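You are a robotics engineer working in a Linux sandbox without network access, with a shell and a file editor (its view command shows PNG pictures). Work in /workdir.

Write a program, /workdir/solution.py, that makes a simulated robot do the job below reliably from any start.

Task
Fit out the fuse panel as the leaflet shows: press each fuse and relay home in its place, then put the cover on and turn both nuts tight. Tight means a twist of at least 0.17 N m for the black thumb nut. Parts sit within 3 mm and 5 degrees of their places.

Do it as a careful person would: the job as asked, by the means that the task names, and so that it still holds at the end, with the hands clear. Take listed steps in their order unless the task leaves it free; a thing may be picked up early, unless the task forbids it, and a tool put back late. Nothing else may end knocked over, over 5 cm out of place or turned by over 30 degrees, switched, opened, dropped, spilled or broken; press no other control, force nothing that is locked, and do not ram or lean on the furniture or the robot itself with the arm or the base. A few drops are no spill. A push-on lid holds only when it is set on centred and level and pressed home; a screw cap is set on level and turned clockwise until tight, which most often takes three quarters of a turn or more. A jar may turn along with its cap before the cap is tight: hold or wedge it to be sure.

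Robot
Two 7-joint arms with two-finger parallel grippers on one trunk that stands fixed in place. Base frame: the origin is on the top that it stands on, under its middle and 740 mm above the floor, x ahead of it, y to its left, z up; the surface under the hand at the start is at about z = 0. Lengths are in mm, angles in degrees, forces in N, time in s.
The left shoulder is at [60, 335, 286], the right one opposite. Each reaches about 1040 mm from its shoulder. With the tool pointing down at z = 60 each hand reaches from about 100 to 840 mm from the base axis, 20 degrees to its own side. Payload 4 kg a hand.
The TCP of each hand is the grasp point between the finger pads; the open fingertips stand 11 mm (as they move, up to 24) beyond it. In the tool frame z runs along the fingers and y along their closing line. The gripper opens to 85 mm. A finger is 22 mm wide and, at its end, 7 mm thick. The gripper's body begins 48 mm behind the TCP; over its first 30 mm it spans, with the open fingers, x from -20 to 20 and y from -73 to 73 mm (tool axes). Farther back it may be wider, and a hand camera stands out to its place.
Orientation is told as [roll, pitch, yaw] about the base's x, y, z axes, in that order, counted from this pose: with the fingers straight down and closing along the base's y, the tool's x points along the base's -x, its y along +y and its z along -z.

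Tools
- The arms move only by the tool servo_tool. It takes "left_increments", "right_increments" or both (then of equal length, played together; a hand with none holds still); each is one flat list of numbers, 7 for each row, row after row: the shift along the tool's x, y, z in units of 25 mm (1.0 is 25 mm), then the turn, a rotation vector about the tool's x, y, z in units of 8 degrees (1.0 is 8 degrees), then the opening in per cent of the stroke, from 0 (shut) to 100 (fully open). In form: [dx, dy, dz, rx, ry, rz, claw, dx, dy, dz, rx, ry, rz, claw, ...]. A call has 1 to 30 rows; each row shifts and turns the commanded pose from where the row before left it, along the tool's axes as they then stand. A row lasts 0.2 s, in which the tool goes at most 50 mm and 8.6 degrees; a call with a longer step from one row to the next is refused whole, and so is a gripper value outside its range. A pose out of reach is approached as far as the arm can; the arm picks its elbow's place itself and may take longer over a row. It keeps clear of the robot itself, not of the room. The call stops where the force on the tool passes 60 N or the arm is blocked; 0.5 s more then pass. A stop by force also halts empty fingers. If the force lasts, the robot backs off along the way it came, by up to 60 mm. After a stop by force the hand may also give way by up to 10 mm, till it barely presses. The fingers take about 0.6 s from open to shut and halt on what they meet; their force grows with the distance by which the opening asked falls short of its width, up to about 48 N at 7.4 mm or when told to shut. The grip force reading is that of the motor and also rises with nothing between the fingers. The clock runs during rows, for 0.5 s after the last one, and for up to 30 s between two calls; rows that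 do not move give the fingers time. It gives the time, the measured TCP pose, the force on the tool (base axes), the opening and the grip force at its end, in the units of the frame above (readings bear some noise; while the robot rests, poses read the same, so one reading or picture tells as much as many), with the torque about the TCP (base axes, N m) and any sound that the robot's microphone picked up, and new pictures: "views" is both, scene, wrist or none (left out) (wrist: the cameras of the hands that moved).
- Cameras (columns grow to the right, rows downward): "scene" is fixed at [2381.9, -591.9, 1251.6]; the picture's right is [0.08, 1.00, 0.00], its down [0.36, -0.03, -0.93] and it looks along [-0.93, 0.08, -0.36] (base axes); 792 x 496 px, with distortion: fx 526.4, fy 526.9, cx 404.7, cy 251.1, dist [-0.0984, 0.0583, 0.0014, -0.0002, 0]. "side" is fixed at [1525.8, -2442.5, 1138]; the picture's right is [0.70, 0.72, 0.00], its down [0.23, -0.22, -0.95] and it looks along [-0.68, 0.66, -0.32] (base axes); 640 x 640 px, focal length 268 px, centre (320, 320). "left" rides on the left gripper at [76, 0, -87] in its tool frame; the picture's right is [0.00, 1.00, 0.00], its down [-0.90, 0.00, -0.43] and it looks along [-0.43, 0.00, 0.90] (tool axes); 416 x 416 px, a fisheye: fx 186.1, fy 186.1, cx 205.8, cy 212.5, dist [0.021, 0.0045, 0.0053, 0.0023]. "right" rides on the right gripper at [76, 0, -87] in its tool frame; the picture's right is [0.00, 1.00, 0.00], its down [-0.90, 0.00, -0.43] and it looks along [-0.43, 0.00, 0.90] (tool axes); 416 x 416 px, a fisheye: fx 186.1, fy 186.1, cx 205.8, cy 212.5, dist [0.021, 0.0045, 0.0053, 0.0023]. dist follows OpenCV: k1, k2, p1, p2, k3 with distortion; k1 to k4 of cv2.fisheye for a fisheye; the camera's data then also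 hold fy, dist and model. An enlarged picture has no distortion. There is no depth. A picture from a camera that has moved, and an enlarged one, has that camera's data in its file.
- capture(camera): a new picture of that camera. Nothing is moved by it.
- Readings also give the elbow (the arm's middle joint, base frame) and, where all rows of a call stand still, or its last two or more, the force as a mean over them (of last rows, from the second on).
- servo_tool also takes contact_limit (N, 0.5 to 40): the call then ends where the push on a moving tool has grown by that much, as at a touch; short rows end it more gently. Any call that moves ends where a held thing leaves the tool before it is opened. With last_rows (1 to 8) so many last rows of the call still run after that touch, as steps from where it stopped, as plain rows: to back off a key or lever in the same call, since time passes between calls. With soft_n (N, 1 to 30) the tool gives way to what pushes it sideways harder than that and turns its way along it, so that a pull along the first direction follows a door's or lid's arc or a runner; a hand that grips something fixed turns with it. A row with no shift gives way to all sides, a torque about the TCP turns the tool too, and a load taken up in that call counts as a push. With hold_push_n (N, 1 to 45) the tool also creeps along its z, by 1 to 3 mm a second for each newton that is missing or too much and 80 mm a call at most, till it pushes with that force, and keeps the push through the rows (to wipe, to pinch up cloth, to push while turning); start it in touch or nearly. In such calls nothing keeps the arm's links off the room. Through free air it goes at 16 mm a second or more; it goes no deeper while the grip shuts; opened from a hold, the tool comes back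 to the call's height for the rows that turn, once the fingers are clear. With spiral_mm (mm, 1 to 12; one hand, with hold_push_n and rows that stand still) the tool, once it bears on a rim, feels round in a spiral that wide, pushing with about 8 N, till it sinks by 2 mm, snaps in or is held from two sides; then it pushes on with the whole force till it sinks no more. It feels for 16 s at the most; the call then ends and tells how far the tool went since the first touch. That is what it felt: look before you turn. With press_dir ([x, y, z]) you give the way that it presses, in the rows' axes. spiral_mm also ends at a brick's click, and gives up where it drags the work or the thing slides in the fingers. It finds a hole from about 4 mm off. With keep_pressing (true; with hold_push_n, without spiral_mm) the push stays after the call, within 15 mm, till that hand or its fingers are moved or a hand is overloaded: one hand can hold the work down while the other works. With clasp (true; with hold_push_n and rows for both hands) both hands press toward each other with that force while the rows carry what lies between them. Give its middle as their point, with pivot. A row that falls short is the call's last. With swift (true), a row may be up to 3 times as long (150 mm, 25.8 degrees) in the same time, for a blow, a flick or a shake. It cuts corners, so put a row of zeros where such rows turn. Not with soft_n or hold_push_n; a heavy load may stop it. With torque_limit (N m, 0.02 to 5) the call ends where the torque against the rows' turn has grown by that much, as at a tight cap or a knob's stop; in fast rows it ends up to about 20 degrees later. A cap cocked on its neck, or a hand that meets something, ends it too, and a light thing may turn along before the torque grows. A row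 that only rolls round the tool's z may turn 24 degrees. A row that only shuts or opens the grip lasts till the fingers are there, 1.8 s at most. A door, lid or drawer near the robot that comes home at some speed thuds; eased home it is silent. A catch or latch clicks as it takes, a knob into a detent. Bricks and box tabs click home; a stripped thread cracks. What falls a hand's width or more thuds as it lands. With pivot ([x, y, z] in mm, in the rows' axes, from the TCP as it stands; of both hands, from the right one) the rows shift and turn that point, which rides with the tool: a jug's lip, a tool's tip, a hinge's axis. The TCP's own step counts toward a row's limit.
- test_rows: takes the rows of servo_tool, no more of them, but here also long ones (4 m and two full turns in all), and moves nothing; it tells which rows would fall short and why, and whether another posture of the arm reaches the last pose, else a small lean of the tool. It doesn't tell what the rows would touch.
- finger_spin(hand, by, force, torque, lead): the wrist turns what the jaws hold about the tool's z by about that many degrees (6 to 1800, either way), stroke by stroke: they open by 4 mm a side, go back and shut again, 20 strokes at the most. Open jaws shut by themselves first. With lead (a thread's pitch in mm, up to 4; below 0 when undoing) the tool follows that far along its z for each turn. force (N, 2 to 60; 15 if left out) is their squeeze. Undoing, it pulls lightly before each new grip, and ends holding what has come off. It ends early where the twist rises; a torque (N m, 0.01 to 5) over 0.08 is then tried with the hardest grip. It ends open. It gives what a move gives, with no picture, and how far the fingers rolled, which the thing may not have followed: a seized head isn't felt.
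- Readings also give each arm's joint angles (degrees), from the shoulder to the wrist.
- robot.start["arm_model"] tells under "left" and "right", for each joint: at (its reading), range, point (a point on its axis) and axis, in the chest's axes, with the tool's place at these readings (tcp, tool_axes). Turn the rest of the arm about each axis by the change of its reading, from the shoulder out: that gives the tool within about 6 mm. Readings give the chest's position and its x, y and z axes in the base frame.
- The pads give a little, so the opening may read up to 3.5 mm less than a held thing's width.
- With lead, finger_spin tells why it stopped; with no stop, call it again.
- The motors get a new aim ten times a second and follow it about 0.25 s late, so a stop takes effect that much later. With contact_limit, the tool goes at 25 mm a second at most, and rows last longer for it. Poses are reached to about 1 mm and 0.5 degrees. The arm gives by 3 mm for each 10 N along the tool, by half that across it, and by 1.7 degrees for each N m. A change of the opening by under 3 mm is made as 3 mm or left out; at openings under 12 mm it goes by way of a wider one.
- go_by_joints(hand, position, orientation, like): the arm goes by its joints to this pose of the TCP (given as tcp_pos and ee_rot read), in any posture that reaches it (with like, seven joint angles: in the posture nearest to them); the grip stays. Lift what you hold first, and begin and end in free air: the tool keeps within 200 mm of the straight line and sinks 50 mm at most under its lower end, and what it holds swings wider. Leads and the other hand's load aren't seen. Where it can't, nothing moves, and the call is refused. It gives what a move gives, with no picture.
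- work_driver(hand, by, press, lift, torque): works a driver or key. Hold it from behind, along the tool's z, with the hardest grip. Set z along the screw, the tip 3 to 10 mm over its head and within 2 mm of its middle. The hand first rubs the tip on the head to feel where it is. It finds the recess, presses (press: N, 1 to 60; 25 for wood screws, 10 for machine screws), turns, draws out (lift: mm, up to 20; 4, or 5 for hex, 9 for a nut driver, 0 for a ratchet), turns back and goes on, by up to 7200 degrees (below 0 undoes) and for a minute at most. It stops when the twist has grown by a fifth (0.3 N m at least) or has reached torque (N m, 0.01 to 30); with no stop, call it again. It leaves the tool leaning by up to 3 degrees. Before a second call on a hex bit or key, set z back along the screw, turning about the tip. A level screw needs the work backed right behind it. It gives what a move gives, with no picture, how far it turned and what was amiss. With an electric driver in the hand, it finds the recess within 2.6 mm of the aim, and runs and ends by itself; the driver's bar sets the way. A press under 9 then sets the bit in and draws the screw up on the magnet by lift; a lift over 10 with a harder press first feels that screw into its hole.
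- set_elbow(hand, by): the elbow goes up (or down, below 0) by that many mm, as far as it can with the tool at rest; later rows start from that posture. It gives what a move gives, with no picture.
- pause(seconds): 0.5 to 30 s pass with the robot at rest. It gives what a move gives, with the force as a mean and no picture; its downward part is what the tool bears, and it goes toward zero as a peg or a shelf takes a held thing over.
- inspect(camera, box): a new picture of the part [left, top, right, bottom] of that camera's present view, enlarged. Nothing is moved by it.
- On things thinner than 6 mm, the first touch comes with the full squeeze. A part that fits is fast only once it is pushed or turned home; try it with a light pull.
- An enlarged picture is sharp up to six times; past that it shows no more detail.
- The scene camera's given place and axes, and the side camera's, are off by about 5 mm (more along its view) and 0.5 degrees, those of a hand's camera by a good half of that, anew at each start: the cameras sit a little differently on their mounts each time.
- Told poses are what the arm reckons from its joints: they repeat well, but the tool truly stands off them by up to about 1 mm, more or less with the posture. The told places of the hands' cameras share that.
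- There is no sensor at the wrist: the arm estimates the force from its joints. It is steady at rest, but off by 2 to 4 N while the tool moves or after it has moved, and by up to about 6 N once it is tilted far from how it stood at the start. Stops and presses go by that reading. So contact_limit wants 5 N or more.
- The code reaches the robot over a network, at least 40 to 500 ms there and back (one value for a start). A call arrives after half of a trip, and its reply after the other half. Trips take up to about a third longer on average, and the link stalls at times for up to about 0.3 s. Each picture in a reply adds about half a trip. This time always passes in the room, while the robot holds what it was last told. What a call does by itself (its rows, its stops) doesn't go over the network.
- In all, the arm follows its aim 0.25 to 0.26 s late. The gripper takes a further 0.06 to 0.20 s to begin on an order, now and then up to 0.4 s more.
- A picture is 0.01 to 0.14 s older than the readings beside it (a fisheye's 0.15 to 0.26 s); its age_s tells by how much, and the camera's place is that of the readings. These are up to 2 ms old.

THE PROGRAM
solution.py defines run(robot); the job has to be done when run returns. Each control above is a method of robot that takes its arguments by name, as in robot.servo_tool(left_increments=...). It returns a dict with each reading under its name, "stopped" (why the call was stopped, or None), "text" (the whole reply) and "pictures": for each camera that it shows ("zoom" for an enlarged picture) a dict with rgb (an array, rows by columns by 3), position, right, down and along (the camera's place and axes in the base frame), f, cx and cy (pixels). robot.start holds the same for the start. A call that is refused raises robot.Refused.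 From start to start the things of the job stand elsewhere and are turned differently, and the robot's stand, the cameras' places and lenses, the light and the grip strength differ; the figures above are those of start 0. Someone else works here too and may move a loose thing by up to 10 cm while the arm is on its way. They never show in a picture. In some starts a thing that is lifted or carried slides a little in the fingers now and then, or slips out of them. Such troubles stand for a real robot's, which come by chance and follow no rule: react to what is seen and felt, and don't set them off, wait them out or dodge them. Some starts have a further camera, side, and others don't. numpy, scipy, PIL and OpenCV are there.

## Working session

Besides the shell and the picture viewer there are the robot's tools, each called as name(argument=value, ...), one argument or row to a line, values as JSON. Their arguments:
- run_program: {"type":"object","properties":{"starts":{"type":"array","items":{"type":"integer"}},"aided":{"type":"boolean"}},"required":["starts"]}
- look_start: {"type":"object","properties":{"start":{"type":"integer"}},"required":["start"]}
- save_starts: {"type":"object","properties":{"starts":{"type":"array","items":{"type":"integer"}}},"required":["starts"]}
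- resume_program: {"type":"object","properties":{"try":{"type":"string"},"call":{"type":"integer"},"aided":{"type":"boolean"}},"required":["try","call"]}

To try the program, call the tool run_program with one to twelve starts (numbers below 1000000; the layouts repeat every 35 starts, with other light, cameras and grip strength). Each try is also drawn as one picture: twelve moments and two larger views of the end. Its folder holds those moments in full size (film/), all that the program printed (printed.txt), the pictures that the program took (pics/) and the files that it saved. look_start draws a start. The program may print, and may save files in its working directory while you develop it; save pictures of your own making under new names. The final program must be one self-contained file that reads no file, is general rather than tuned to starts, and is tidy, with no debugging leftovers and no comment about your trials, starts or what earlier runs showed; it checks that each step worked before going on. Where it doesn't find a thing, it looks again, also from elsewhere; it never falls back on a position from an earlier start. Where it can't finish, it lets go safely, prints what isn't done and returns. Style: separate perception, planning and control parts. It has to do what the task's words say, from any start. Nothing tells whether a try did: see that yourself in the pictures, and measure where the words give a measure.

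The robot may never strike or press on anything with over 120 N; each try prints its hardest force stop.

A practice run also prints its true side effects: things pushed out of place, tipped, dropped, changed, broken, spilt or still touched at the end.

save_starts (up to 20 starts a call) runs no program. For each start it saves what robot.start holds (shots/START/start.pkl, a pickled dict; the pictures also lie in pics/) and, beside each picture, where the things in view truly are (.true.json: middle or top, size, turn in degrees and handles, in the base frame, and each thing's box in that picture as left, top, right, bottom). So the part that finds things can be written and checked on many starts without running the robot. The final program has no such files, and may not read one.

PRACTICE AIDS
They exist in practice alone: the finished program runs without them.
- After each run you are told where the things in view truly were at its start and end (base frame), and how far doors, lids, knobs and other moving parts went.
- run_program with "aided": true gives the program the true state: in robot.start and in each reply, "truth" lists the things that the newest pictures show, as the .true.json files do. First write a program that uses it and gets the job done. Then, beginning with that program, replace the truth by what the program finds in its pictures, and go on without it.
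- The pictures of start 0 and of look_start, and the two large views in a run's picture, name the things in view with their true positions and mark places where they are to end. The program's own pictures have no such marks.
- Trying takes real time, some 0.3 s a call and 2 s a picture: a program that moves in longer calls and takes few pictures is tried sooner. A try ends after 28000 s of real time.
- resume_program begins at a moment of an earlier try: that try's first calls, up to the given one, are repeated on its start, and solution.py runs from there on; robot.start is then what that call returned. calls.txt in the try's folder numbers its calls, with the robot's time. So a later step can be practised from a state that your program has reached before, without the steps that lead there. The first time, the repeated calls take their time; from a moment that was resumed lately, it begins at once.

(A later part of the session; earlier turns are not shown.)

```bash
cd /workdir; cat dev/src/d_plan.py
```

```text
# ======================================================================================
# Planning: reach, clearance, viewpoints and grasps
# ======================================================================================

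FULL_OPENING = 85.0
CAMERA = np.array([76.0, 0.0, -87.0])
MARGIN = 10.0  # the gap that a travelling arm keeps
NOTHING = np.zeros((0, 4, 4))
WRIST = np.array([0.0, 0.0, -310.0])
TUCKED = [14, 0, 86, 0, 80]  # joints 2 to 6 with the hand high and pointing down
PALM = np.array([box(22, 76, (-115, -62)), box(46, 50, (-350, -65)), box((-66, 0), 28, (-185, -100)),
                 box((0, 110), 25, (-150, -80))])
FINGER = np.array([box(11, (0, 7), (-38, 0)), box(7.5, (0, 11), (-22, -6)), box(8, (0, 13.5), (-42, -22)),
                   box(20, (0, 36), (-62, -41)), box(20, (0, 45), (-85, -62))])


def fingertip(opening):
    """How far the fingertips stand beyond the TCP; they swing on links."""
    return np.sqrt(57.15**2 - (np.asarray(opening) / 2 - 5.4) ** 2) - 32.85


def hand_boxes(T, opening):
    """The hand as a row of boxes, for each of a stack of tool poses."""
    opening = np.broadcast_to(opening, len(T))
    finger = pose(np.outer(opening / 2, Y) + np.outer(fingertip(opening), Z))[:, None] @ FINGER
    return np.concatenate([T[:, None] @ PALM, T[:, None] @ finger, T[:, None] @ spins(2)[1] @ finger], 1)


class Chain:
    """The joints of one arm."""

    def __init__(self, model, chest):
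        self.rest = np.array(model["at"], float)
        self.low, self.high = np.array(model["range"], float).T
        self.points = place(chest, model["point"])
        self.axes = unit(np.array(model["axis"], float) @ chest[:3, :3].T)
        self.tool = chest @ pose(model["tcp"], rotation(rotvec(np.transpose(model["tool_axes"]))))
        self.shoulder = self.points[1]

    def forward(self, joints):
        """The tool's pose, and a point and the direction of each joint's axis."""
        R, p, points, axes = np.eye(3), np.zeros(3), [], []
        for point, axis, own in zip(self.points, self.axes, turn(self.axes, joints - self.rest)):
            points.append(R @ point + p)
            axes.append(R @ axis)
            R = R @ own
            p = points[-1] - R @ point
        return pose(p, R) @ self.tool, np.array(points), np.array(axes)

    def solve(self, joints, goal, aside=0 * Z, offset=0.0):
        """The joint angles near the given ones that reach the goal, with the elbow at an offset along aside."""
        for _ in range(12):
            tool, points, axes = self.forward(joints)
            error = np.r_[difference(goal, tool) * [1, 1, 1, 5, 5, 5], offset - (points[3] - self.shoulder) @ aside]
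            if length(error) < 0.5:
                return joints
            elbow = np.radians(np.cross(axes, points[3] - points)) @ aside * (np.arange(7) < 3)
            J = np.vstack([np.radians(np.cross(axes, tool[:3, 3] - points)).T, 5 * axes.T, elbow])
            step = J.T @ np.linalg.solve(J @ J.T + 0.05 * np.eye(7), error)
            joints = joints + step / max(length(step) / 40, 1)
        return None

    def can_follow(self, joints, path):
        """Whether the tool can go on from a posture through the poses."""
        for goal in path:
            joints = self.solve(joints, goal)
            if joints is None or self.room(joints).min() < 4:
                return False
        return True

    def facing(self, T):
        """The level direction from the shoulder to the wrist, and the first joint's angle for it."""
        outward = unit((place(T, WRIST) - self.shoulder) * (X + Y))
        return outward, self.axes[0, 2] * heading(outward)

    def postures(self, path):
        """Joint angles in which to begin a path; first those with the elbow up and room to move."""
        outward, swivel = self.facing(path[0])
        seed = np.array([swivel, 30, 0, 80, 0, 70, 0])
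        tool, _, axes = self.forward(seed)
        seed[6] = difference(path[0], tool)[3:] @ axes[6]
        found = []
        for offset in (0, 70, 140, 210, -70, -140):
            joints = self.solve(seed, path[0], np.sign(self.shoulder[1]) * np.cross(Z, outward), offset)
            if joints is not None:
                joints = (joints + 180) % 360 - 180
                if self.can_follow(joints, path):
                    found.append((np.sum(1 / self.room(joints)) + abs(offset - 10) / 9000, joints))
        return [joints for _, joints in sorted(found, key=lambda option: option[0])]

    def retreats(self, joints):
        """Postures near the given one in which the hand is farther from the table."""
        T = self.forward(joints)[0]
        raised = [self.solve(joints, goal) for goal in (T @ pose(-90 * Z), shifted(T, 50 * Z), shifted(T, 140 * Z))]
        tucked = [np.r_[swivel, TUCKED, joints[6]] for swivel in (self.facing(T)[1], 40 * np.sign(self.shoulder[1]))]
        return [posture for posture in raised + tucked if posture is not None and self.room(posture).min() > 2]

    def home(self, roll=0):
        """The posture in which the arm is out of the other's way."""
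        return np.r_[-8, TUCKED, roll]

    def room(self, joints):
        return np.minimum(joints - self.low, self.high - joints)

    def stretch(self, T):
        return length(place(T, WRIST) - self.shoulder)

    def reaches(self, T):
        return (self.stretch(T) > 285) & (self.stretch(T) < 724)

    def body(self, joints, opening, load):
        """Boxes round the arm, the hand and the load, which is given in the tool's frame."""
        tool, points, _ = self.forward(joints)
        links = [pose(a, swing(Z, b - a)) @ box(48, 48, (-30, length(b - a) + 30))
                 for a, b in (points[[1, 3]], points[[3, 5]])]
        return np.vstack([links, hand_boxes(tool[None], opening)[0], tool @ load])


@dataclass
class Scene:
    """What is known of the table."""
    panel: np.ndarray = None
    leaflet: np.ndarray = None
    sighted: list = field(default_factory=list)  # loose things, false sightings among them; best first
    seated: list = field(default_factory=list)

    def vacant(self, kind):
        return [seat for seat in self.panel @ kind.seats if all(apart(seat, thing.T)[0] > 12 for thing in self.seated)]

    def wanted(self, kind):
        return len(kind.seats) - sum(thing.kind is kind for thing in self.seated)

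    def loose(self, kind):
        return [thing for thing in self.sighted if thing.kind is kind][:self.wanted(kind)]

    def renew(self, outdated, sighted=()):
        """Forget the sightings that are outdated and add new ones, but none of what is in a seat."""
        def loose(thing):
            studs = [] if thing.kind.form is FUSE else self.panel @ STUDS @ pose(18 * Z)
            return all(apart(thing.T, T)[0] > 13 for T in (*studs, *(other.T for other in self.seated)))

        self.sighted = distinct([*itertools.filterfalse(outdated, self.sighted), *filter(loose, sighted)])

    def take(self, thing):
        """Forget a thing that has been picked up, and with it the spare sightings of its kind."""
        others = [other for other in self.loose(thing.kind) if other is not thing]
        self.renew(lambda old: old.kind is thing.kind and old not in others)

    def fixed(self):
        """Boxes round all that stays where it is; the table comes first."""
        boxes = [TABLE[None], TRUNK, *(thing.boxes for thing in self.seated)]
        if self.panel is not None:
            boxes.append(self.panel @ FIXTURES)
        if self.leaflet is not None:
            boxes.append(self.leaflet @ EASEL)
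        return np.vstack(boxes)

    def obstacles(self, without=None):
        return np.vstack([self.fixed(), *(thing.boxes for kind in LEAFLET for thing in self.loose(kind)
                                          if thing is not without)])

    def floor(self, height):
        """Points of the table, and of the fixtures on it below a height, where a loose thing may lie."""
        points = grid(np.arange(0, 1100, 6), np.arange(-440, 400, 6), [0])
        points[:, 2] = floor_under(points, np.vstack([self.panel @ FIXTURES, TRUNK]))
        if self.leaflet is not None:
            x, y, _ = place(inverse(self.leaflet), points).T
            points = points[(y < -10) | (x < -10 - y / 2) | (x > 430 + y / 2)]
        return points[points[:, 2] < height]


def find_way(chain, joints, goal, opening, load, obstacles):
    """Postures that lead to the goal posture without touching anything and well above the table; none if it fails."""
    def gaps(track):
        return clearance(np.array([chain.body(posture, opening, load) for posture in track]), obstacles, MARGIN)

    @cache
    def free(a, b):
        count = int(np.abs(nodes[b] - nodes[a]) @ [0.4, 0.4, 0.15, 0.3, 0.15, 0.15, 0.06]) + 2
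        easing = 3 * np.arange(count) - 1
        needed = np.minimum(ends.get(a, np.inf) + easing, ends.get(b, np.inf) + easing[::-1])
        return np.all(gaps(np.linspace(nodes[a], nodes[b], count)) >= np.minimum(needed, MARGIN))

    obstacles = np.vstack([obstacles, shifted(TABLE, 30 * Z)[None]])
    nodes = np.array([joints, goal, *chain.retreats(joints), *chain.retreats(goal)])
    ends = dict(enumerate(gaps(nodes[:2])))
    costs = 20 + np.abs(nodes[:, None] - nodes).max(-1)
    while (previous := dijkstra(costs, indices=0, return_predecessors=True)[1])[1] >= 0:
        way = [1]
        while way[0]:
            way.insert(0, previous[way[0]])
        blocked = next((leg for leg in zip(way, way[1:]) if not free(*leg)), None)
        if not blocked:
            return list(nodes[way[1:]])
        costs[blocked] = np.inf
    return []


def vantages(chain, now, targets, offset, obstacles):
    """Tool poses that give the camera a free view of the targets from about the offset, and their costs; best first."""
    target = targets.mean(0)
    outward = unit((target - chain.shoulder) * (X + Y))
    across = np.cross(outward, Z)
    yaw_now = heading(-upright(now[:3, :3])[:, 0])
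    back, aside, lean, yaw = grid(np.arange(-120, 480, 40), np.arange(-100, 101, 50), np.arange(-20, 61, 20),
                                  [yaw_now, 0, 90, 180, 270]).T
    R = turn(across, lean) @ turn(Z, yaw) @ DOWN
    eyes = target + offset - np.outer(back, outward) + np.outer(aside, across)
    T = pose(eyes - R @ CAMERA, R)
    x, y, z = np.einsum("kni,nij->jkn", targets[:, None] - eyes, R)
    usable = np.all((np.abs(x) < 0.5 * z) & (np.abs(y) < z), 0) & chain.reaches(T)
    cost = (np.hypot(back, aside) + 0.6 * np.abs(lean) + 0.15 * np.abs((yaw - yaw_now + 180) % 360 - 180)
            + 30 * np.mean((x < -0.3 * z) | (np.abs(y) > 0.8 * z), 0))
    order = np.flatnonzero(usable)[np.argsort(cost[usable])]
    for some in np.array_split(order, len(order) // 100 + 1):
        sight = eyes[some] - target
        beams = pose(target + 0.65 * sight, swing(Z, sight) * (1 + np.outer(0.35 * length(sight), Z))[:, None])
        free = ((clearance(hand_boxes(T[some], FULL_OPENING), obstacles, 15) >= 15)
                & (clearance(beams[:, None], obstacles, 5) >= 5))
        yield from zip(T[some[free]], cost[some[free]])


@dataclass(eq=False)
class Hold:
    """A thing between the jaws: its kind, its pose in the tool's frame, and the opening that it leaves."""
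    kind: Kind
    T: np.ndarray
    width: float
    square: bool = True  # whether the pads lie flat on it

    @property
    def boxes(self):
        return self.T @ self.kind.form.boxes

    @property
    def upright(self):
        """Whether it can go into its seat as it is held."""
        return self.square and self.T[2, 2] > (0.95 if self.kind.form in PLUGS else 0.99)

    @property
    def passable(self):
        """Whether the other hand can reach its head, with one finger between those that hold it."""
        return self.square and abs(self.T[0, 2]) > 0.82 and self.width > 23 and self.kind.form is not COVER


def grasps(thing, chains, obstacles, detour):
    """Ways to pick the thing up, best first: the arm's number, the tool's pose, the opening and the hold.

    detour(number, hold) is the cost of getting from such a hold to the thing's seat.
    """
    flip, lean, skew = grid([-1, 1], [0, -15, 15, -30, 30, -45, 45, -58, 58, -70, 70], range(9)).T
    skew = np.vstack([np.outer([0, 15, -15, 30, -30, 42, -42], Z), 12 * X, -12 * X])[skew.astype(int)]
    depths = [-9, -6, -4, -2, -1, -0.3, 1, 1.7, 2.4, 3.2, 4.8, 6.5, 9]
    offsets = grid(np.arange(-9, 10, 3), [-1.5, 0, 1.5], depths, [7, 3.5, 2])
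    tips, margin = offsets[:, :3], offsets[:, 3]
    corners = place(thing.boxes, cuboid(1, 1, 1)).reshape(-1, 3)
    attitudes, costs = [], []
    for pinch in thing.kind.form.pinches:
        frame = thing.T @ pinch.frame
        middle, across = frame[:3, 3], frame[:3, 1]
        if abs(across[2]) > 0.75:
            continue
        z = turn(across, lean) @ unit(across[2] * across - Z)
        y = np.outer(flip, across)
        for square, twist in zip(np.stack([np.cross(y, z), y, z], -1), skew):
            R = square @ rotation(twist)
            u, _, w = (pinch.contacts @ frame[:3, :3].T @ square).T
            covered = np.mean(np.clip((tips[:, 2:] - w) / 3, 0, 1) * np.clip((12 - np.abs(u - tips[:, :1])) / 3, 0, 1), 1)
            span = max(pinch.width, 2 * np.abs((corners - middle) @ R[:, 1]).max() * twist.any())
            hold = Hold(thing.kind, inverse(pose(middle, square)) @ thing.T, pinch.width, abs(twist[2]) < 20)
            cost = (np.where(covered > pinch.share, 10 * (1 - covered), np.inf) + np.abs(tips) @ [0.2, 0.3, 0.1]
                    + (angle_between(R[:, 2], -Z) / 20) ** 2 + length(twist) / 5 + (7 - margin) / 7)
            for number, chain in enumerate(chains):
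                if chain.reaches(pose(middle - 15 * R[:, 2], R)):
                    attitudes.append((number, pose(middle, R), span, hold))
                    costs.append(np.where(span + 2 * margin <= FULL_OPENING, cost + detour(number, hold), np.inf))
    if not attitudes:
        return
    numbers, frames, spans, holds = zip(*attitudes)
    frames, spans, widths = np.array(frames), np.array(spans), np.array([hold.width for hold in holds])
    costs = np.ravel(costs)
    order = np.argsort(costs)[:min(np.isfinite(costs).sum(), 150000)]
    near = obstacles[clearance(obstacles[:, None], pose(thing.T[:3, 3])[None], 350) < 350]
    waiting, given = [], set()
    for first in range(0, len(order), 600):
        batch = order[first:first + 600]
        i, j = np.divmod(batch, len(offsets))
        T = frames[i] @ pose(tips[j] - np.outer(fingertip(widths[i]), Z))
        opening = spans[i] + 2 * margin[j]
        free = np.flatnonzero(clearance(hand_boxes(T, widths[i]), near, 0.7) >= 0.7)
        room = clearance(hand_boxes(shifted(T[free], 2 * Z), opening[free]), np.vstack([near, thing.boxes]), 3)
        waiting += [(costs[batch[k]] + 1.5 * (3 - gap) ** 2, i[k], j[k], T[k], opening[k])
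                    for k, gap in zip(free, room) if gap > 0.2]
        waiting.sort(key=lambda option: option[0], reverse=True)
        while waiting and (waiting[-1][0] <= costs[batch[-1]] or batch[-1] == order[-1]):
            _, i, j, T, opening = waiting.pop()
            if i not in given:
                given.add(i)
                held = shifted(holds[i].T, fingertip(widths[i]) * Z - tips[j] * (X + Z))
                yield numbers[i], T, opening, Hold(thing.kind, held, widths[i], holds[i].square)


def drags(thing, chains, obstacles):
    """Ways to draw a thing into the open with the shut fingers on its top: the arm's number and two tool poses."""
    form, middle = thing.kind.form, thing.T[:3, 3]
    shifts = np.vstack([reach * spins(24)[:, :3, 0] for reach in (20, 35, 50, 70, 90, 120)])
    stages = np.linspace(0, 1, 17)[:, None, None] * shifts
    room = clearance(shifted(thing.boxes, stages.reshape(-1, 1, 3) + 1.5 * Z), obstacles[1:], 30).reshape(17, -1)
    squeeze = np.maximum(min(room[0, 0], 0) - room, 0)
    remoteness = np.abs(length(middle + shifts) - 500)
    cost = length(shifts) / 12 - room[-1] + 3 * squeeze.max(0) + 4 * squeeze.mean(0) + np.maximum(remoteness - 320, 0) / 3

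    lean, bearing, yaw = grid([0, 15, 30, 42, 55], np.arange(0, 360, 30), np.arange(0, 360, 30))[132:].T
    R = turn(turn(Z, bearing) @ X, lean) @ turn(Z, yaw) @ DOWN
    tips = place(pose(R=R), cuboid(11, 7, [fingertip(0)]))
    weights = np.exp(tips[..., 2].min(1, keepdims=True) - tips[..., 2])
    touch = np.c_[np.einsum("nk,nki->ni", weights / weights.sum(1)[:, None], tips)[:, :2], tips[..., 2].min(1)]
    top = middle + Z / np.abs(inverse(thing.boxes[0])[:3, 2]).max() if form is not FLASHER else middle + 15 * Z
    T = pose(top - touch, R)
    for shift in shifts[np.argsort(cost)[:8]]:
        gap = np.min([clearance(hand_boxes(shifted(T, share * shift), 0), obstacles, 4)
                      for share in np.linspace(0, 1, 7)], 0)
        for i in np.argsort(lean / 10 - gap):
            for number, chain in enumerate(chains):
                if gap[i] > 0.5 and chain.reaches(T[i]):
                    yield number, T[i], shifted(T[i], shift)


def set_downs(hold, now, chain, chains, obstacles):
    """Tool poses that lay the held thing on a free spot of the table; best first."""
    form = hold.kind.form
    stands = form is COVER or form is NUT and hold.T[2, 2] > 0.3
    faces = [Z] if stands else spins({FUSE: 2, RELAY: 4}.get(form, 36))[:, :3, 1]
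    down = max(faces @ hold.T[:3, :3].T, key=lambda face: face[2])
    if form is FUSE and hold.width < 15:
        down = turn(X, 28) @ Z  # where the hand cannot lay it flat, it is left to tip over the rest of the way
    elif down[2] < 0.3:
        down = turn(Y, -55) @ Z
    lying = spins(12) @ pose(R=turn(X, 180) @ swing(down, Z) @ hold.T[:3, :3])
    height = -place(lying[0] @ form.boxes, cuboid(1, 1, 1))[..., 2].min()
    spots = grid(np.arange(240, 760, 40), np.arange(-320, 160, 20), [height])
    poses = shifted(lying, spots[:, None]).reshape(-1, 4, 4)
    tools = poses @ inverse(hold.T)
    above = pose(poses[:, :3, 3] + 80 * Z, DOWN)
    cost = (length(tools[:, :3, 3] - now[:3, 3]) + angle_between(tools[:, :3, 0], now[:3, 0]) / 2
            + sum(10 * np.maximum(other.stretch(above) - 640, 0) for other in chains))
    usable = chain.reaches(tools) & (clearance(poses[:, None] @ form.boxes, obstacles[1:], 28) >= 28)
    tools = tools[usable][np.argsort(cost[usable])][:400]
    return tools[clearance(hand_boxes(tools, min(hold.width + 12, FULL_OPENING)), obstacles[1:], 8) >= 8]


def handovers(hold, side, stations):
    """Ways to pass a part on: the giver's pose, the taker's pose and the taker's hold. side: the giver's, in y."""
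    form = hold.kind.form
    across = unit(np.cross(Z, hold.T[1, :3]))
    pinch = max(form.pinches, key=lambda pinch: abs(pinch.frame[:3, 1] @ across))
    if form in (FUSE, RELAY):
        across = pinch.frame[:3, 1]
    aims = [unit(side * Y - Z), unit(-side * Y - Z)]
    R = Rotation.align_vectors(aims, [hold.T[:3, 2], Z])[0].as_matrix()
    for station in stations:
        giver = pose(station - R @ hold.T[:3, 3], R)
        for y in (across, -across):
            grip = pose((form.hold - fingertip(pinch.width)) * Z, np.c_[np.cross(y, Z), y, Z])
            yield giver, giver @ hold.T @ grip, Hold(hold.kind, inverse(grip), pinch.width)


def seatings(hold, seat, obstacles):
    """The headings of a seat at which the fingers have room to let go; most room first."""
    seats = seat @ spins(hold.kind.form.ways)
    if hold.kind.form is NUT:  # any heading fits, so it is the hand that takes the seat's
        seats = seat @ spins(2) @ pose(R=swing(hold.T[:3, 2], Z) @ hold.T[:3, :3])
    room = clearance(hand_boxes(shifted(seats @ inverse(hold.T), 4 * Z), hold.width + 4), obstacles, 4)
    return seats[np.argsort(-room)[:np.sum(room > 0.5)]]
```

```bash
cd /workdir; cat dev/src/a_head.py; cat dev/why.py dev/res.py dev/l.sh dev/ed.py
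```

```text
"""Fit out the fuse panel: relays, fuses, cover and thumb nuts, in the leaflet's order.

The parts lie on their sides, so one hand picks a part from above and passes it to the other, which
takes it by its head and presses it home. Lengths are in mm, angles in degrees, poses are 4x4
matrices in the base frame unless a name says otherwise.
"""
import itertools
from dataclasses import dataclass, field
from functools import cache, cached_property, partial

import cv2
import numpy as np
from scipy import ndimage
from scipy.optimize import least_squares
from scipy.sparse.csgraph import dijkstra
from scipy.spatial import ConvexHull
from scipy.spatial.transform import Rotation

# ======================================================================================
# Geometry
# ======================================================================================

X, Y, Z = np.eye(3)
DOWN = np.diag([-1.0, 1.0, -1.0])


def length(v):
    return np.sqrt(dot(v, v))


def unit(v):
    return v / np.maximum(length(v), 1e-9)[..., None]


def dot(a, b):
    return np.einsum("...i,...i", a, b)


def rotation(vector):
    """Rotation matrix (or a stack of them) from a rotation vector."""
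    matrices = Rotation.from_rotvec(np.reshape(vector, (-1, 3)), degrees=True).as_matrix()
    return matrices.reshape(*np.shape(vector), 3)


def turn(axis, degrees):
    return rotation(np.asarray(degrees)[..., None] * axis)


def rotvec(R):
    return Rotation.from_matrix(R).as_rotvec(degrees=True)


def swing(a, b):
    """The shortest rotation that takes direction a to direction b."""
    return turn(unit(np.cross(a, b)), angle_between(a, b))


def angle_between(a, b):
    return np.degrees(np.arccos(np.clip(dot(unit(a), unit(b)), -1, 1)))


def heading(v):
    return np.degrees(np.arctan2(v[1], v[0]))


def pose(p=(0, 0, 0), R=np.eye(3)):
    """Pose (or a stack of them) from positions and rotations."""
    p, R = np.asarray(p, float), np.asarray(R, float)
    T = np.zeros(np.broadcast_shapes(p.shape[:-1], R.shape[:-2]) + (4, 4))
    T[..., :3, :3], T[..., :3, 3], T[..., 3, 3] = R, p, 1
    return T


def inverse(T):
    return np.linalg.inv(T)


def place(T, points):
    """Points given in the frame T (or in each of a stack), seen from outside."""
    points = np.asarray(points, float)
    moved = points @ np.swapaxes(T[..., :3, :3], -1, -2)
    return moved + (T[..., :3, 3] if points.ndim == 1 else T[..., None, :3, 3])


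def shifted(T, by):
    return pose(T[..., :3, 3] + by, T[..., :3, :3])


def at_height(T, z):
    return shifted(T, (z - T[2, 3]) * Z)


def nudged(T, step):
    """T shifted by step[:3] and turned about its own origin by the rotation vector step[3:]."""
    return pose(T[..., :3, 3] + step[..., :3], rotation(step[..., 3:]) @ T[..., :3, :3])


def difference(T, start):
    """The step for which nudged(start, step) is T."""
    return np.r_[T[:3, 3] - start[:3, 3], rotvec(T[:3, :3] @ start[:3, :3].T)]


def apart(A, B):
    """Distance and angle between two poses."""
    step = difference(A, B)
    return np.linalg.norm(step[:3]), np.linalg.norm(step[3:])


def line(start, goal):
    """Poses along a straight way, each as far from the last as the tool goes in one row."""
    distance, angle = apart(goal, start)
    count = int(max(distance / 45, angle / 8)) + 1
    return nudged(start, np.outer(np.arange(1, count + 1) / count, difference(goal, start)))


def tool_axes(yaw):
    """Tool orientation: fingers down, turned by yaw."""
    return turn(Z, yaw) @ DOWN


def upright(R):
    """The nearest orientation with z straight down."""
    return swing(R[:, 2], -Z) @ R


def grid(*axes):
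    return np.stack(np.meshgrid(*axes, indexing="ij"), -1).reshape(-1, len(axes)).astype(float)


def spins(count):
    """Poses that divide a full turn about z evenly."""
    return pose(R=turn(Z, np.arange(count) * 360 / count))


def extent(e):
    return (-e, e) if np.isscalar(e) else e


def box(x, y, z):
    """A box, as the map from the cube of half width 1; each extent is a half width or two limits."""
    limits = np.array([extent(x), extent(y), extent(z)], float)
    return pose(limits.mean(1), np.diag(np.ptp(limits, axis=1) / 2))


def post(radius, z):
    """Four boxes that together enclose a cylinder closely."""
    return spins(8)[:4] @ box(radius, 0.41 * radius, z)


def bulk(boxes):
    """Half widths of boxes along the base axes."""
    return np.abs(boxes[..., :3, :3]).sum(-1)


def clearance(bodies, obstacles, enough):
    """The gap between each body (a row of boxes) and the obstacles, up to enough; below 0 they overlap."""
    between = bodies[:, :, None, :3, 3] - obstacles[:, :3, 3]
    near = (np.abs(between) < bulk(bodies)[:, :, None] + bulk(obstacles) + enough).all(-1)
    body, member, obstacle = np.nonzero(near)
    sides = np.concatenate([bodies[body, member, :3, :3], obstacles[obstacle, :3, :3]], -1)
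    rows = np.swapaxes(sides, 1, 2)
    crossed = np.cross(rows[:, :3, None], rows[:, None, 3:]).reshape(-1, 9, 3)
    axes = unit(np.concatenate([rows, crossed], 1) + 1e-6)
    gaps = np.abs(dot(axes, between[near][:, None])) - np.abs(axes @ sides).sum(-1)
    least = np.full(len(bodies), float(enough))
    np.minimum.at(least, body, gaps.max(-1))
    return least


"""why.py RUN [k]: explain a failed travel"""
from v import *
np.set_printoptions(precision=1,suppress=True,linewidth=160)
class Rb: start=pickle.load(open('/workdir/shots/0/start.pkl','rb'))
def rebuild(e):
    job=Job(Rb);f=lambda L:[Thing(LEAFLET[k],T,s) for k,T,s in L]
    job.scene=Scene(e['panel'],e['leaflet'],f(e['sighted']),f(e['seated']))
    for a,(T,j,w,h) in zip(job.arms,e.get('now',[])): a.T,a.joints,a.width,a.hold=T,j,w,h and Hold(LEAFLET[h[0]],h[1],h[2])
    return job
def worst(body,obs):
    g=np.array([clearance(body[:,None],o[None],15) for o in obs]);o,b=np.unravel_index(g.argmin(),g.shape)
    return f'gap {g.min():.0f} box{b} obs{o}{obs[o,:3,3].round()}' if g.min()<15 else 'ok'
if __name__=='__main__':
    e=[e for e in Run(sys.argv[1]).events if e['tag']=='travel'][int(sys.argv[2]) if len(sys.argv)>2 else 0]
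    job=rebuild(e);a=getattr(job,e['side']);o=job.other(a);obs=np.vstack([job.scene.obstacles(),o.chain.body(o.joints,o.width,o.load)])
    print(e['msg'],len(e['goals']),'goals; now',a.T[:3,3],a.joints,worst(a.chain.body(a.joints,a.width,a.load),obs),'nobs',len(obs))
    for P in e['goals'][:3]:
        T=P[0]
        print(T[:3,3],T[:3,2],T[:3,0],a.chain.stretch(T).round(),[(p.round().astype(int).tolist(),worst(a.chain.body(p,a.width,a.load),obs)) for p in a.chain.postures(P)[:2]])
"""res.py RUN index [extra files]: builds solution.py that resumes from the index-th saved state"""
import sys,os,pickle;sys.path.insert(0,'/workdir/dev')
from v import *
R=Run(sys.argv[1]);S=[e for e in R.events if e['tag']=='state'][int(sys.argv[2])]
open('/workdir/tmp/state.py','w').write(f"STATE = pickle.loads({pickle.dumps(S)!r})\ndef _run(robot):\n    job = Job(robot); _restore(job, STATE); job.work()\n")
os.system('/workdir/dev/build.sh solution.py dev/dbg.py tmp/state.py '+' '.join(sys.argv[3:]));print(R.d,'call',S['calls'])
#!/bin/sh
# l.sh RUN from_time to_time [width]: compact log
awk -v a=${2:-0} -v b=${3:-99999} '/^\[/{t=substr($1,2)+0} t>=a&&t<=b' /workdir/runs/$1/log.txt | sed -E "s/'stops so far: [0-9]*'(, )?//; s/'head pan[^']*'(, )?//" | grep -v -E '^    |^ \[|TEXT [a-z]* \[\]|TEXT [a-z]* \["stopped in row.*as was asked' | sed -E 's/, "stopped in row.*as was asked.*//; s/settle (\[[^]]*\]).*/settle \1/; s/ +/ /g; s/\[ /[/g; s/-?0\. /0 /g' | cut -c1-${4:-170}
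def sub(f,*pairs):
    f='/workdir/dev/src/'+f+'.py' if '/' not in f else f
    s=open(f).read()
    for a,b in zip(pairs[::2],pairs[1::2]):
        if isinstance(a,tuple):
            assert s.count(a[0])==1,(s.count(a[0]),a[0]);i=s.index(a[0]);j=s.index(a[1],i+1) if a[1] else len(s);s=s[:i]+b+s[j:]
        else:
            assert s.count(a)==1,(s.count(a),a);s=s.replace(a,b)
    open(f,'w').write(s)
```

```bash
cd /workdir; cat dev/src/b_models.py | sed -n 1,265p
```

```text
# ======================================================================================
# Models: what the things of the job look like and where they belong
# ======================================================================================


def cuboid(x, y, z):
    return grid(extent(x), extent(y), extent(z))


def drum(radius, z, sides=36):
    ring = radius * turn(Z, np.arange(sides) * 360 / sides) @ X
    return np.vstack([ring + level * Z for level in extent(z)])


def blade(at, yaw, width, reach):
    """Corners of a flat contact with a tapered tip."""
    corners = np.vstack([cuboid(width / 2, 0.4, (0, reach - 1.8)), cuboid(width / 2 - 1.2, 0.2, [reach])])
    return place(pose(at, turn(Z, yaw)), corners)


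def sheet(z):
    return z - 0.02, z + 0.02


@dataclass
class Piece:
    """The convex hull of some corners, grown by a rounding. No colour means the thing's own."""
    corners: np.ndarray
    colour: str = None
    rounding: float = 0.0
    creases: bool = False

    @cached_property
    def hull(self):
        return ConvexHull(self.corners)

    @cached_property
    def edges(self):
        """Points along the edges, with the edge's direction and the normals on either side."""
        normals, rows = self.hull.equations[:, :3], []
        for i, neighbours in enumerate(self.hull.neighbors):
            for j in neighbours:
                if i < j and normals[i] @ normals[j] < 0.9999:
                    a, b = self.corners[np.intersect1d(*self.hull.simplices[[i, j]])]
                    n = round(length(b - a) / 0.7)
                    rows += [(a + (b - a) * (k + 0.5) / n, unit(b - a), *normals[[i, j]]) for k in range(n)]
        return np.swapaxes(rows, 0, 1)

    @cached_property
    def skin(self):
        """Points spread over the faces, with their normals."""
        random = np.random.default_rng(0)
        triangles = self.corners[self.hull.simplices]
        area = length(np.cross(triangles[:, 1] - triangles[:, 0], triangles[:, 2] - triangles[:, 0]))
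        chosen = random.choice(len(area), int(12 * area.sum() ** 0.3), p=area / area.sum())
        points = np.einsum("nk,nki->ni", random.dirichlet([1, 1, 1], len(chosen)), triangles[chosen])
        return points, self.hull.equations[chosen, :3]

    def outline(self, eye, margin=0.0):
        """Points and directions of the edges that show from the eye."""
        points, tangents, left, right = self.edges
        sees_left, sees_right = dot(left, eye - points) > 0, dot(right, eye - points) > 0
        rim = sees_left != sees_right
        crease = sees_left & sees_right & (dot(left, right) < 0.6) & self.creases
        outward = unit(np.cross(tangents, eye - points))
        outward *= np.sign(dot(outward, left + right))[:, None]
        points = points + (self.rounding + margin) * np.where(rim[:, None], outward, unit(left + right))
        return np.c_[points, tangents][rim | crease]

    def hides(self, points, eye):
        planes = np.unique(self.hull.equations.round(5), axis=0)
        outside = points @ planes[:, :3].T + planes[:, 3] - self.rounding
        slope = unit(eye - points) @ planes[:, :3].T + 1e-9
        crossing = -outside / slope
        return np.where(slope < 0, crossing, 0.1).max(1) < np.where(slope > 0, crossing, np.inf).min(1)


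class Shape:
    """Pieces, with a sample of the edges and faces that show from each of many directions."""

    def __init__(self, pieces, samples=80, directions=500, solid=True):
        self.pieces, self.samples, self.solid = pieces, samples, solid
        heights = np.linspace(-1, 1, directions)
        round_about = turn(Z, 137.508 * np.arange(len(heights))) @ X
        self.directions = round_about * np.sqrt(1 - heights**2)[:, None] + np.outer(heights, Z)
        self.corners = np.vstack([piece.corners for piece in pieces])
        self.pins = [piece for piece in pieces if piece.colour == "brass"]
        self.colours = list(dict.fromkeys(piece.colour for piece in pieces)) + ["not brass"] * bool(self.pins)

    @cached_property
    def aspects(self):
        return [np.array(table, np.float32) for table in zip(*map(self.aspect, 170 * self.directions))]

    def aspect(self, eye):
        edges, faces = [], [(0, 0, 0, -1)]
        for piece in self.pieces:
            points, normals = piece.skin
            points = points[(dot(normals, eye - points) > 0) & (piece.colour != "any")]
            colour = np.full(len(points), self.colours.index(piece.colour))
            for found, rows in ((edges, piece.outline(eye)), (faces, np.c_[points, colour])):
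                for other in self.pieces:
                    if other is not piece and self.solid:
                        rows = rows[~other.hides(rows[:, :3], eye)]
                found += list(rows)
        for pin in self.pins:
            beside = pin.outline(eye, margin=1.2)[:, :3]
            for other in self.pins:
                beside = beside[~other.hides(2 * beside - eye, eye)]
            faces += [(*point, len(self.colours) - 1) for point in beside]
        edges, faces = np.array(edges), np.array(faces)
        apparent = np.cumsum(length(np.cross(edges[:, 3:], eye - edges[:, :3])))
        return (edges[np.searchsorted(apparent, np.linspace(0, apparent[-1], self.samples))],
                faces[np.linspace(0, len(faces) - 1, self.samples).astype(int)])

    def seen_from(self, eye, poses):
        """For each pose: edge rows (point, direction) and face rows (point, colour number)."""
        toward = np.einsum("ni,nij->nj", eye - poses[:, :3, 3], poses[:, :3, :3])
        nearest = np.argmax(toward @ self.directions.T, axis=1)
        return [table[nearest] for table in self.aspects]


@dataclass(eq=False)
class Pinch:
    """A way to hold a thing: the jaws close along the frame's y, and must cover a share of the contacts."""
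    frame: np.ndarray
    width: float
    contacts: np.ndarray
    share: float


def pinches_round(frames, width, x, z, share):
    contacts = grid(np.linspace(*extent(x), 7), [0], np.linspace(*extent(z), 9))
    return [Pinch(frame, width, contacts, share) for frame in frames]


def pinch_endwise(body, pins, tips, share=0.7):
    frame = pose(pins / 2 * Z, turn(X, 90))
    return Pinch(frame, body + pins, np.c_[tips, np.zeros(len(tips))] @ frame[:3, :3], share)


@dataclass(eq=False)
class Form:
    """The build of a thing. Its frame lies in the middle of what the fingers hold, with z into its seat."""
    shape: Shape
    socket: Shape  # what shows of its empty seat
    boxes: np.ndarray
    pinches: list
    rests: np.ndarray  # the poses in which it lies on a level top, but for its heading
    twins: np.ndarray  # turns that leave it looking nearly the same
    hold: float  # z down to which the fingertips reach when it is put in place
    stroke: float  # how far it goes down from meeting its seat to being home
    ways: int = 1  # in how many headings it fits its seat

    @cached_property
    def radius(self):
        return length(place(self.boxes, cuboid(1, 1, 1))).max()


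def pin_pieces(layout, z, width, reach, colour):
    return [Piece(blade((*at, z), yaw, width, reach), colour) for at, yaw in layout]


def socket_shape(layout, z, plate, slot):
    holes = [place(pose((*at, 0), turn(Z, yaw)), cuboid(slot / 2, 1, sheet(z))) for at, yaw in layout]
    return Shape([Piece(corners, "any") for corners in [cuboid(*plate, sheet(z)), *holes]], 120, 1, solid=False)


FUSE_PINS = [((-8.3, 0), 0), ((8.3, 0), 0)]
RELAY_PINS = [((0, -8.4), 90), ((-8.4, 0), 90), ((8.4, 0), 90), ((0, 8.4), 0)]
FLASHER_PINS = [((0, -8.4), 0), ((-8.4, 2), 90), ((8.4, 2), 90)]
CUBE_TURNS = pose(R=Rotation.create_group("O").as_matrix())

FUSE = Form(
    Shape([Piece(cuboid(14.1, 3.95, (-10.3, -7.8)), rounding=0.5, creases=True),
           Piece(cuboid(13.5, 3.4, (-7.8, 10.3)), rounding=0.5, creases=True),
           *pin_pieces(FUSE_PINS, 10.8, 8, 12.7, "any")]),
    socket_shape(FUSE_PINS, 10.8, (14.35, 3.3), 9.2),
    np.array([box(14.6, 4.45, 10.8), box(12.3, 0.4, (10.8, 23.5))]),
    [*pinches_round(spins(4)[1:2], 29.2, 4, 10, 0.18), *pinches_round(spins(1), 8.9, 14, 10, 0.25),
     pinch_endwise(21.6, 12.7, [(-7, 0), (7, 0)], 0.52)],
    pose(np.outer([4.45, 14.6, 10.8, 23.5], Z), [turn(X, 90), turn(Y, 90), np.eye(3), DOWN]),
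    CUBE_TURNS, hold=5.2, stroke=12.7, ways=2)
RELAY = Form(
    Shape([Piece(cuboid(13, 13, 12), rounding=1, creases=True), *pin_pieces(RELAY_PINS, 13, 6.3, 11.5, "brass")], 120),
    socket_shape(RELAY_PINS, 13, (13.9, 13.9), 7.4),
    np.array([box(14, 14, 13), box(8.8, (-11.5, 8.8), (13, 24.5))]),
    [*pinches_round(spins(4)[:2], 28, 13, 12, 0.15), pinch_endwise(26, 11.5, [at for at, _ in RELAY_PINS])],
    np.array([*pose(14 * Z, turn(X, 90)) @ spins(4), pose(13 * Z), pose(24.5 * Z, DOWN)]),
    CUBE_TURNS, hold=4, stroke=11.5)
FLASHER = Form(
    Shape([Piece(drum(13.9, (-15.75, 13)), rounding=1, creases=True), Piece(drum(14.9, (14.25, 16.25)), "any", 0.5),
           *pin_pieces(FLASHER_PINS, 16.75, 6.3, 11.5, "brass")], 120),
    socket_shape(FLASHER_PINS, 16.75, (13.9, 13.9), 7.4),
    np.array([*post(15, 16.75), box(8.8, (-8.8, 5.2), (16.75, 28.25))]),
    [*pinches_round(spins(36)[:18], 30, 2, 14, 0.35), pinch_endwise(33.5, 11.5, [at for at, _ in FLASHER_PINS])],
    np.array([*pose(15.4 * Z, turn(X, 90)) @ spins(6), pose(16.75 * Z), pose(28.25 * Z, DOWN)]),
    spins(24), hold=3, stroke=11.5)
NUT = Form(
    Shape([Piece(drum(11.3, 5), creases=True), Piece(drum(3.7, sheet(-5.1), 24), "any"), Piece(drum(7.5, (5, 10)))]),
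    Shape([Piece(np.vstack([drum(3, (-2.7, 10), 24), drum(2.3, [-3.5], 24)]), "any", creases=True)]),
    np.array([*post(12, 5), box(6, 6, (5, 10))]),
    [*pinches_round(spins(24)[:12], 23.5, 1, 4.5, 0.4), pinch_endwise(10, 5, grid([-5, 5], [-5, 5]))],
    np.array([pose(10 * Z, DOWN), pose(5 * Z), pose(12 * Z, turn(X, 90))]), CUBE_TURNS, hold=1.5, stroke=13)
COVER = Form(
    Shape([Piece(cuboid(27.5, 5.6, 7), "any", rounding=2), Piece(cuboid(91.5, 77.5, sheet(9)), "any"),
           *(Piece(cuboid(17.2, 13, sheet(55)) + x * X, "any") for x in (-108.7, 108.7)),
           *(Piece(drum(3.6, sheet(55), 24) + x * X, "any") for x in (-114, 114))], 300, solid=False),
    None,
    np.array([box(30, 8, 9), box(91.5, 77.5, (9, 59)), box(126, 13, (55, 59))]),
    [*pinches_round(spins(1), 16, 10, 8, 0.4), *pinches_round(spins(4)[1:2], 60, 7, 8, 0.5)],
    pose(59 * Z, DOWN)[None], spins(1), hold=6, stroke=17.5, ways=2)
PLUGS = FUSE, RELAY, FLASHER

# The panel's frame lies on the table under the middle of its inner row of fuses.
SOCKET_HEIGHT = 24
STUDS = pose([(-114, 2, 0), (114, 2, 0)])
FIXTURES = np.array([
    box(128, (-80, 84), (0, 4)), box(87.5, (-72.5, 76.5), (0, SOCKET_HEIGHT)),
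    *(stud @ solid for stud in STUDS for solid in (*post(10, (0, 14)), box(3, 3, (0, 31.5)))),
    box((-334, -164), (-76.5, 15), (0, 17)), box((-345, -154), (-76.5, 15), (0, 3)),
    box((-339, -163), (50.5, 90.5), (0, 16)), box((-349.5, -153), (50.5, 90.5), (0, 3))])
EASEL = np.array([pose(R=turn(X, -18)) @ box((-5, 430), (0, 150), (0, 300))])
TABLE = box(2000, 2000, (-100, 0))
TRUNK = np.array([*post(50, (0, 70)), box((-100, 73), 28, (68, 105)),
                  pose(105 * Z, turn(Y, -14)) @ box(22, 22, (0, 900)),
                  *(solid for y in (-330, 330) for solid in shifted(post(50, (0, 190)), (60, y, 0)))])


@dataclass(eq=False)
class Kind:
    name: str
    form: Form
    colour: str
    seats: np.ndarray  # in the panel's frame


def fuse_kind(colour):
    rows = {0: "yellow blue green orange yellow green", -46: "green yellow red yellow blue orange"}
    at = [(28 * i - 70, y, SOCKET_HEIGHT + 10.8)
          for y, row in rows.items() for i, name in enumerate(row.split()) if name == colour]
    return Kind(f"{colour} fuse", FUSE, colour, pose(at, tool_axes(90)))


LEAFLET = [
    *(Kind(f"{colour} relay", RELAY, colour, pose([(x, 52, SOCKET_HEIGHT + 13)], DOWN))
      for colour, x in (("brown", -66), ("white", -22), ("black", 22))),
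    Kind("flasher relay", FLASHER, "silver", pose([(66, 52, SOCKET_HEIGHT + 16.75)], DOWN)),
    *map(fuse_kind, ("yellow", "green", "orange", "red", "blue")),
    Kind("cover", COVER, "black", pose([(0, 2, 73)], DOWN)),
    Kind("thumb nut", NUT, "black", STUDS @ spins(2) @ pose(28.5 * Z, DOWN))]
PANEL = Shape([Piece(place(seat, piece.corners), "any") for kind in LEAFLET if kind.form in PLUGS
               for seat in kind.seats for piece in kind.form.socket.pieces], 600, 1, solid=False)


@dataclass(eq=False)
class Thing:
    kind: Kind
    T: np.ndarray
    score: float = 1.0

    @property
    def boxes(self):
        return self.T @ self.kind.form.boxes
```

```bash
cd /workdir; dev/l.sh 031_start25 1590 1680 260; cd dev; python why.py 031_start25 0
```

```text
[1597s c801] locate v 276 0.71 [85. 57.] <green fuse [85.1 57. 4.1] up[0 1. -0.01] s=0.74>
[1597s c801] PICK <green fuse [85.1 57. 4.1] up[0 1. -0.01] s=0.74> [549.3 -39.8 34.8]
[1612s c806] refine v 279 [-0.73 0.51 0 0 -0.01 0.07] 0.73
[1614s c807] settle [108.9 42.7 29. ]
[1615s c808] feel [-8.7 5.2 -6.3] 8 -> False L [99.8 48.1 21.8] F [-5.4 -2.4 -2. ] w 43.2
[1616s c809] shut hold[-5.5 0 24.7]z[0.52 0 0.85]w29.2 16.1 42.2 -> None L [99.9 48. 22.2] F [-5.4 -0.9 -1.5] w 28.8
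[1619s c810] feel [0 0 30.] 25 5 -> False L [100.1 47.6 52.5] F [-4.7 -0.3 -1.1] w 28.8
[1620s c811] SET_DOWN L
[1623s c812] REFUSED the left arm refused: it found no way there; nothing moved [38. 14. -3. 86. 1. 80 138.] [89. 47. -20 84. 69. 88. -134.]
[1633s c814] REFUSED the left arm refused: it found no way there; nothing moved [58. 22. 4. 86. 14. 81. 73.] [89. 47. -20 84. 69. 88. -134.]
[1658s c819] feel [0 0 -68.] 6 -> True L [222.3 -199.9 22. ] F [0.6 2.5 4.2] w 28.8
[1661s c821] PRINT Setback: no free way for the left arm.
[1661s c821] RECOVER
[1668s c823] feel [-51. 0.1 31.5] 30 5 -> False L [120.4 -200.2 85.3] F [-0.6 -0.3 2.6] w 48.8
[1668s c823] LOOK_ROUND [170.6 -200.1 54. ]
[1668s c823] PRINT Setback: no free way for the left arm.
[1668s c823] RECOVER
[1675s c825] feel [-51. 0.1 31.5] 30 5 -> False L [69.4 -199.7 115.7] F [-0.6 -0.1 4.1] w 54.8
[1675s c825] LOOK_ROUND [120.4 -200.2 85.3]
[1675s c825] PRINT Setback: no free way for the left arm.
[1675s c825] RECOVER
no free way for the left arm 3 goals; now [ 170.6 -200.1   54. ] [  97.2   64.5  -15.5   82.2   69.6   81.8 -150.1] gap 3 box2 obs9[  60. -330.   95.] nobs 96
[467.6 386.  330. ] [-0. -0. -1.] [-0.6  0.8 -0. ] 543.0 [([-7, 14, 1, 86, 0, 80, -120], 'ok'), ([27, 17, 48, 87, -12, 82, -107], 'ok')]
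[467.7 386.  330. ] [-0. -0. -1.] [ 1.   0.1 -0. ] 543.0 [([-7, 14, 1, 86, 0, 80, 0], 'ok'), ([-39, 19, -43, 85, 13, 81, -13], 'ok')]
[467.7 386.  330. ] [-0. -0. -1.] [ 0.1 -1.   0. ] 543.0 [([-7, 14, 1, 86, 0, 80, 90], 'ok'), ([-39, 19, -43, 85, 13, 81, 77], 'ok')]
```

```bash
cd /workdir; dev/l.sh 031_start18 3440 3530 260; cd dev; python why.py 031_start18 0
```

```text
[3442s c1717] TEXT right ['fingers rolled: 56.0', 'strokes: 1']
[3444s c1718] settle [693.4 -37.4 51.3]
[3451s c1719] TEXT right ['fingers rolled: 56.0', 'strokes: 1']
[3453s c1720] settle [693.4 -37.4 51.1]
[3465s c1721] TEXT right ['fingers rolled: 36.0', 'strokes: 2', 'stopped: the twist at the wrist rose to the torque asked for']
[3467s c1722] settle [693.4 -37.4 51. ]
[3468s c1724] refine v 341 [0.04 -0.09 0.09 0 0.1 0 ] 0.57
[3501s c1725] TEXT right ['stopped: the force on the tool changed by as much as was asked; the commanded pose is now the measured one', 'fingers rolled: 1.0', 'strokes: 1']
[3502s c1726] PRINT Setback: the right arm fell short by 38 mm and 2 degrees.
[3502s c1726] RECOVER
[3506s c1728] feel [0.2 -0.8 60 ] 30 5 -> False R [692.5 -36.3 110.5] F [-2.5 0.4 -2.4] w 38.5
[3506s c1728] LOOK_ROUND [691.7 -22.5 86.3]
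[3514s c1735] TIGHTEN R thumb nut [693.4 -37.4 28.5]
[3520s c1737] PRINT Setback: no free way for the right arm.
[3520s c1737] RECOVER
[3520s c1737] TIGHTEN R thumb nut [693.4 -37.4 28.5]
[3521s c1738] PRINT Setback: no free way for the right arm.
[3521s c1738] RECOVER
[3521s c1738] TIGHTEN R thumb nut [693.4 -37.4 28.5]
[3522s c1739] PRINT Setback: no free way for the right arm.
[3522s c1739] RECOVER
[3522s c1739] TIGHTEN R thumb nut [693.4 -37.4 28.5]
[3522s c1740] PRINT Setback: no free way for the right arm.
[3522s c1740] RECOVER
[3522s c1740] TIGHTEN R thumb nut [693.4 -37.4 28.5]
[3523s c1741] PRINT Setback: no free way for the right arm.
[3523s c1741] ==== FIT thumb nut [694.2 -37.5 28.5] real 4216 [-9. 14. -1. 86. 0 80 120.] [-6. 14. 2. 86. 0 80 48.]
[3523s c1741] RECOVER
the blue fuse slipped from the left hand 1 goals; now [ 430.  -139.1   91.3] [  0.4  61.7 -58.1 104.1  57.8  12.4   8.5] ok nobs 94
[ 420.  -154.6  104.5] [-0.  -0.7 -0.7] [-0.  -0.7  0.7] 452.0 [([2, 60, -58, 105, 63, 10, 1], 'ok'), ([37, 43, 1, 106, -91, 36, 134], 'ok')]
```

```bash
cd /workdir; dev/l.sh 031_start10 1560 1730 230
```

```text
[1564s c905] PLUG_IN R [600.6 -136.5 34.8]
[1570s c909] refine v 223 [-0.01 0.27 0 0 0 0 ] 0.77
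[1570s c910] refine v 224 [0.88 -0.3 1.33 -0.07 -0.09 -0.04] 0.52
[1573s c913] settle [600.3 -135. 71.7]
[1575s c914] feel [0 0 -24.7] 10 -> True R [600.1 -135.2 63.7] F [1.4 0.3 1.5] w 8.7
[1581s c920] TEXT right ['heard: snap'] [0.1 -0.2 30.6]
[1581s c921] press 36 -> True R [599.4 -135.2 54.9] F [1.9 0 1.5] w 8.7
[1583s c923] ==== FIT red fuse [516.6 -136.3 34.8] real 1893 [22. 45. 3. 76. -2. 59. -109.] [-6. 14. 2. 86. 0 80 -61.]
[1603s c935] locate v 225 0.64 [327. -56.] <red fuse [327.5 -56.1 4.8] up[0 -1. -0.01] s=0.65>
[1603s c935] PICK <red fuse [327.5 -56.1 4.8] up[0 -1. -0.01] s=0.65> [516.6 -136.3 34.8]
[1614s c939] refine v 228 [-0.23 -0.2 0 0 0 0.02] 0.65
[1615s c940] settle [333.7 -57.8 33.2]
[1616s c941] feel [-0.1 0 -8.5] 8 -> False L [333.6 -57.7 24.9] F [0 -0.7 -0.6] w 54.7
[1618s c942] shut hold[-0.1 -6.3 20.1]z[0 1. -0.]w34.3 18.9 53.7 -> None L [334.1 -58.2 26. ] F [-0.8 -2.9 2. ] w 27.7
[1620s c943] feel [0 0 30.] 25 5 -> False L [333.9 -57.3 55.3] F [-1.2 -0.2 -1.2] w 27.7
[1620s c944] SET_DOWN L
[1626s c946] feel [0 0 -68.] 6 -> True L [326.6 59.8 26.1] F [0.3 -0.6 0.7] w 27.7
[1640s c958] locate v 229 1.00 [320 60.] <red fuse [312. 4.2 23.6] up[0.04 0.77 -0.64] s=0.10>
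[1640s c958] LOOK_ROUND [320.3 59.7 6. ]
[1664s c976] locate v 236 0.48 [378. -111.] <red fuse [371.2 -99.7 13.8] up[0 0 1.] s=0.02>
[1664s c976] LOOK_ROUND [377.9 -110.7 23.4]
[1668s c982] SURVEY
[1722s c1015] TEXT right ['heard: thud']
```

```bash
cd /workdir; ls runs/031_start18; sed -n '1718,1728p' runs/031_start18/calls.txt | cut -c1-400; cd dev; python why.py 031_start18 1; grep -n 'FIT thumb' ../runs/031_start18/log.txt; grep -c 'finger_spin' ../runs/031_start18/calls.txt
```

```text
calls.txt
events.pkl
film
film.png
log.txt
pics
printed.txt
solution.py
views.pkl
1718 3444.3 s servo_tool
1719 3450.7 s finger_spin
1720 3452.8 s servo_tool
1721 3465.2 s finger_spin
1722 3466.8 s servo_tool
1723 3467.9 s pause
1724 3467.9 s inspect
1725 3500.7 s finger_spin
1726 3501.9 s servo_tool
1727 3502.9 s servo_tool
1728 3506.0 s servo_tool
no free way for the right arm 1 goals; now [ 467.3 -385.8  329.8] [ -8.7  14.   -1.2  86.1   0.5  79.9 119.6] ok nobs 96
[693.4 -37.4 110.9] [ 0.  0. -1.] [-0.9 -0.5 -0. ] 715.0 []
533:[2609s c1430] ==== FIT thumb nut [466.2 -37.3  28.5] real 3060 [30. 46.  2. 66. -2. 68. 62.] [ -7.  14.   2.  86.  -1.  80. -22.]
636:[3022s c1569] ==== FIT thumb nut [694.2 -37.5  28.5] real 3532 [ 32.  38.  -6.  92.   4.  51. -11.] [ -7.  14.   2.  86.  -1.  80. -22.]
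765:[3523s c1741] ==== FIT thumb nut [694.2 -37.5  28.5] real 4216 [ -9.  14.  -1.  86.   0.  80. 120.] [-6. 14.  2. 86. -0. 80. 48.]
80
```

```bash
cd /workdir/dev; python v.py 031_start10 225-231,236 0.5 4
```

```text
(no output)
```

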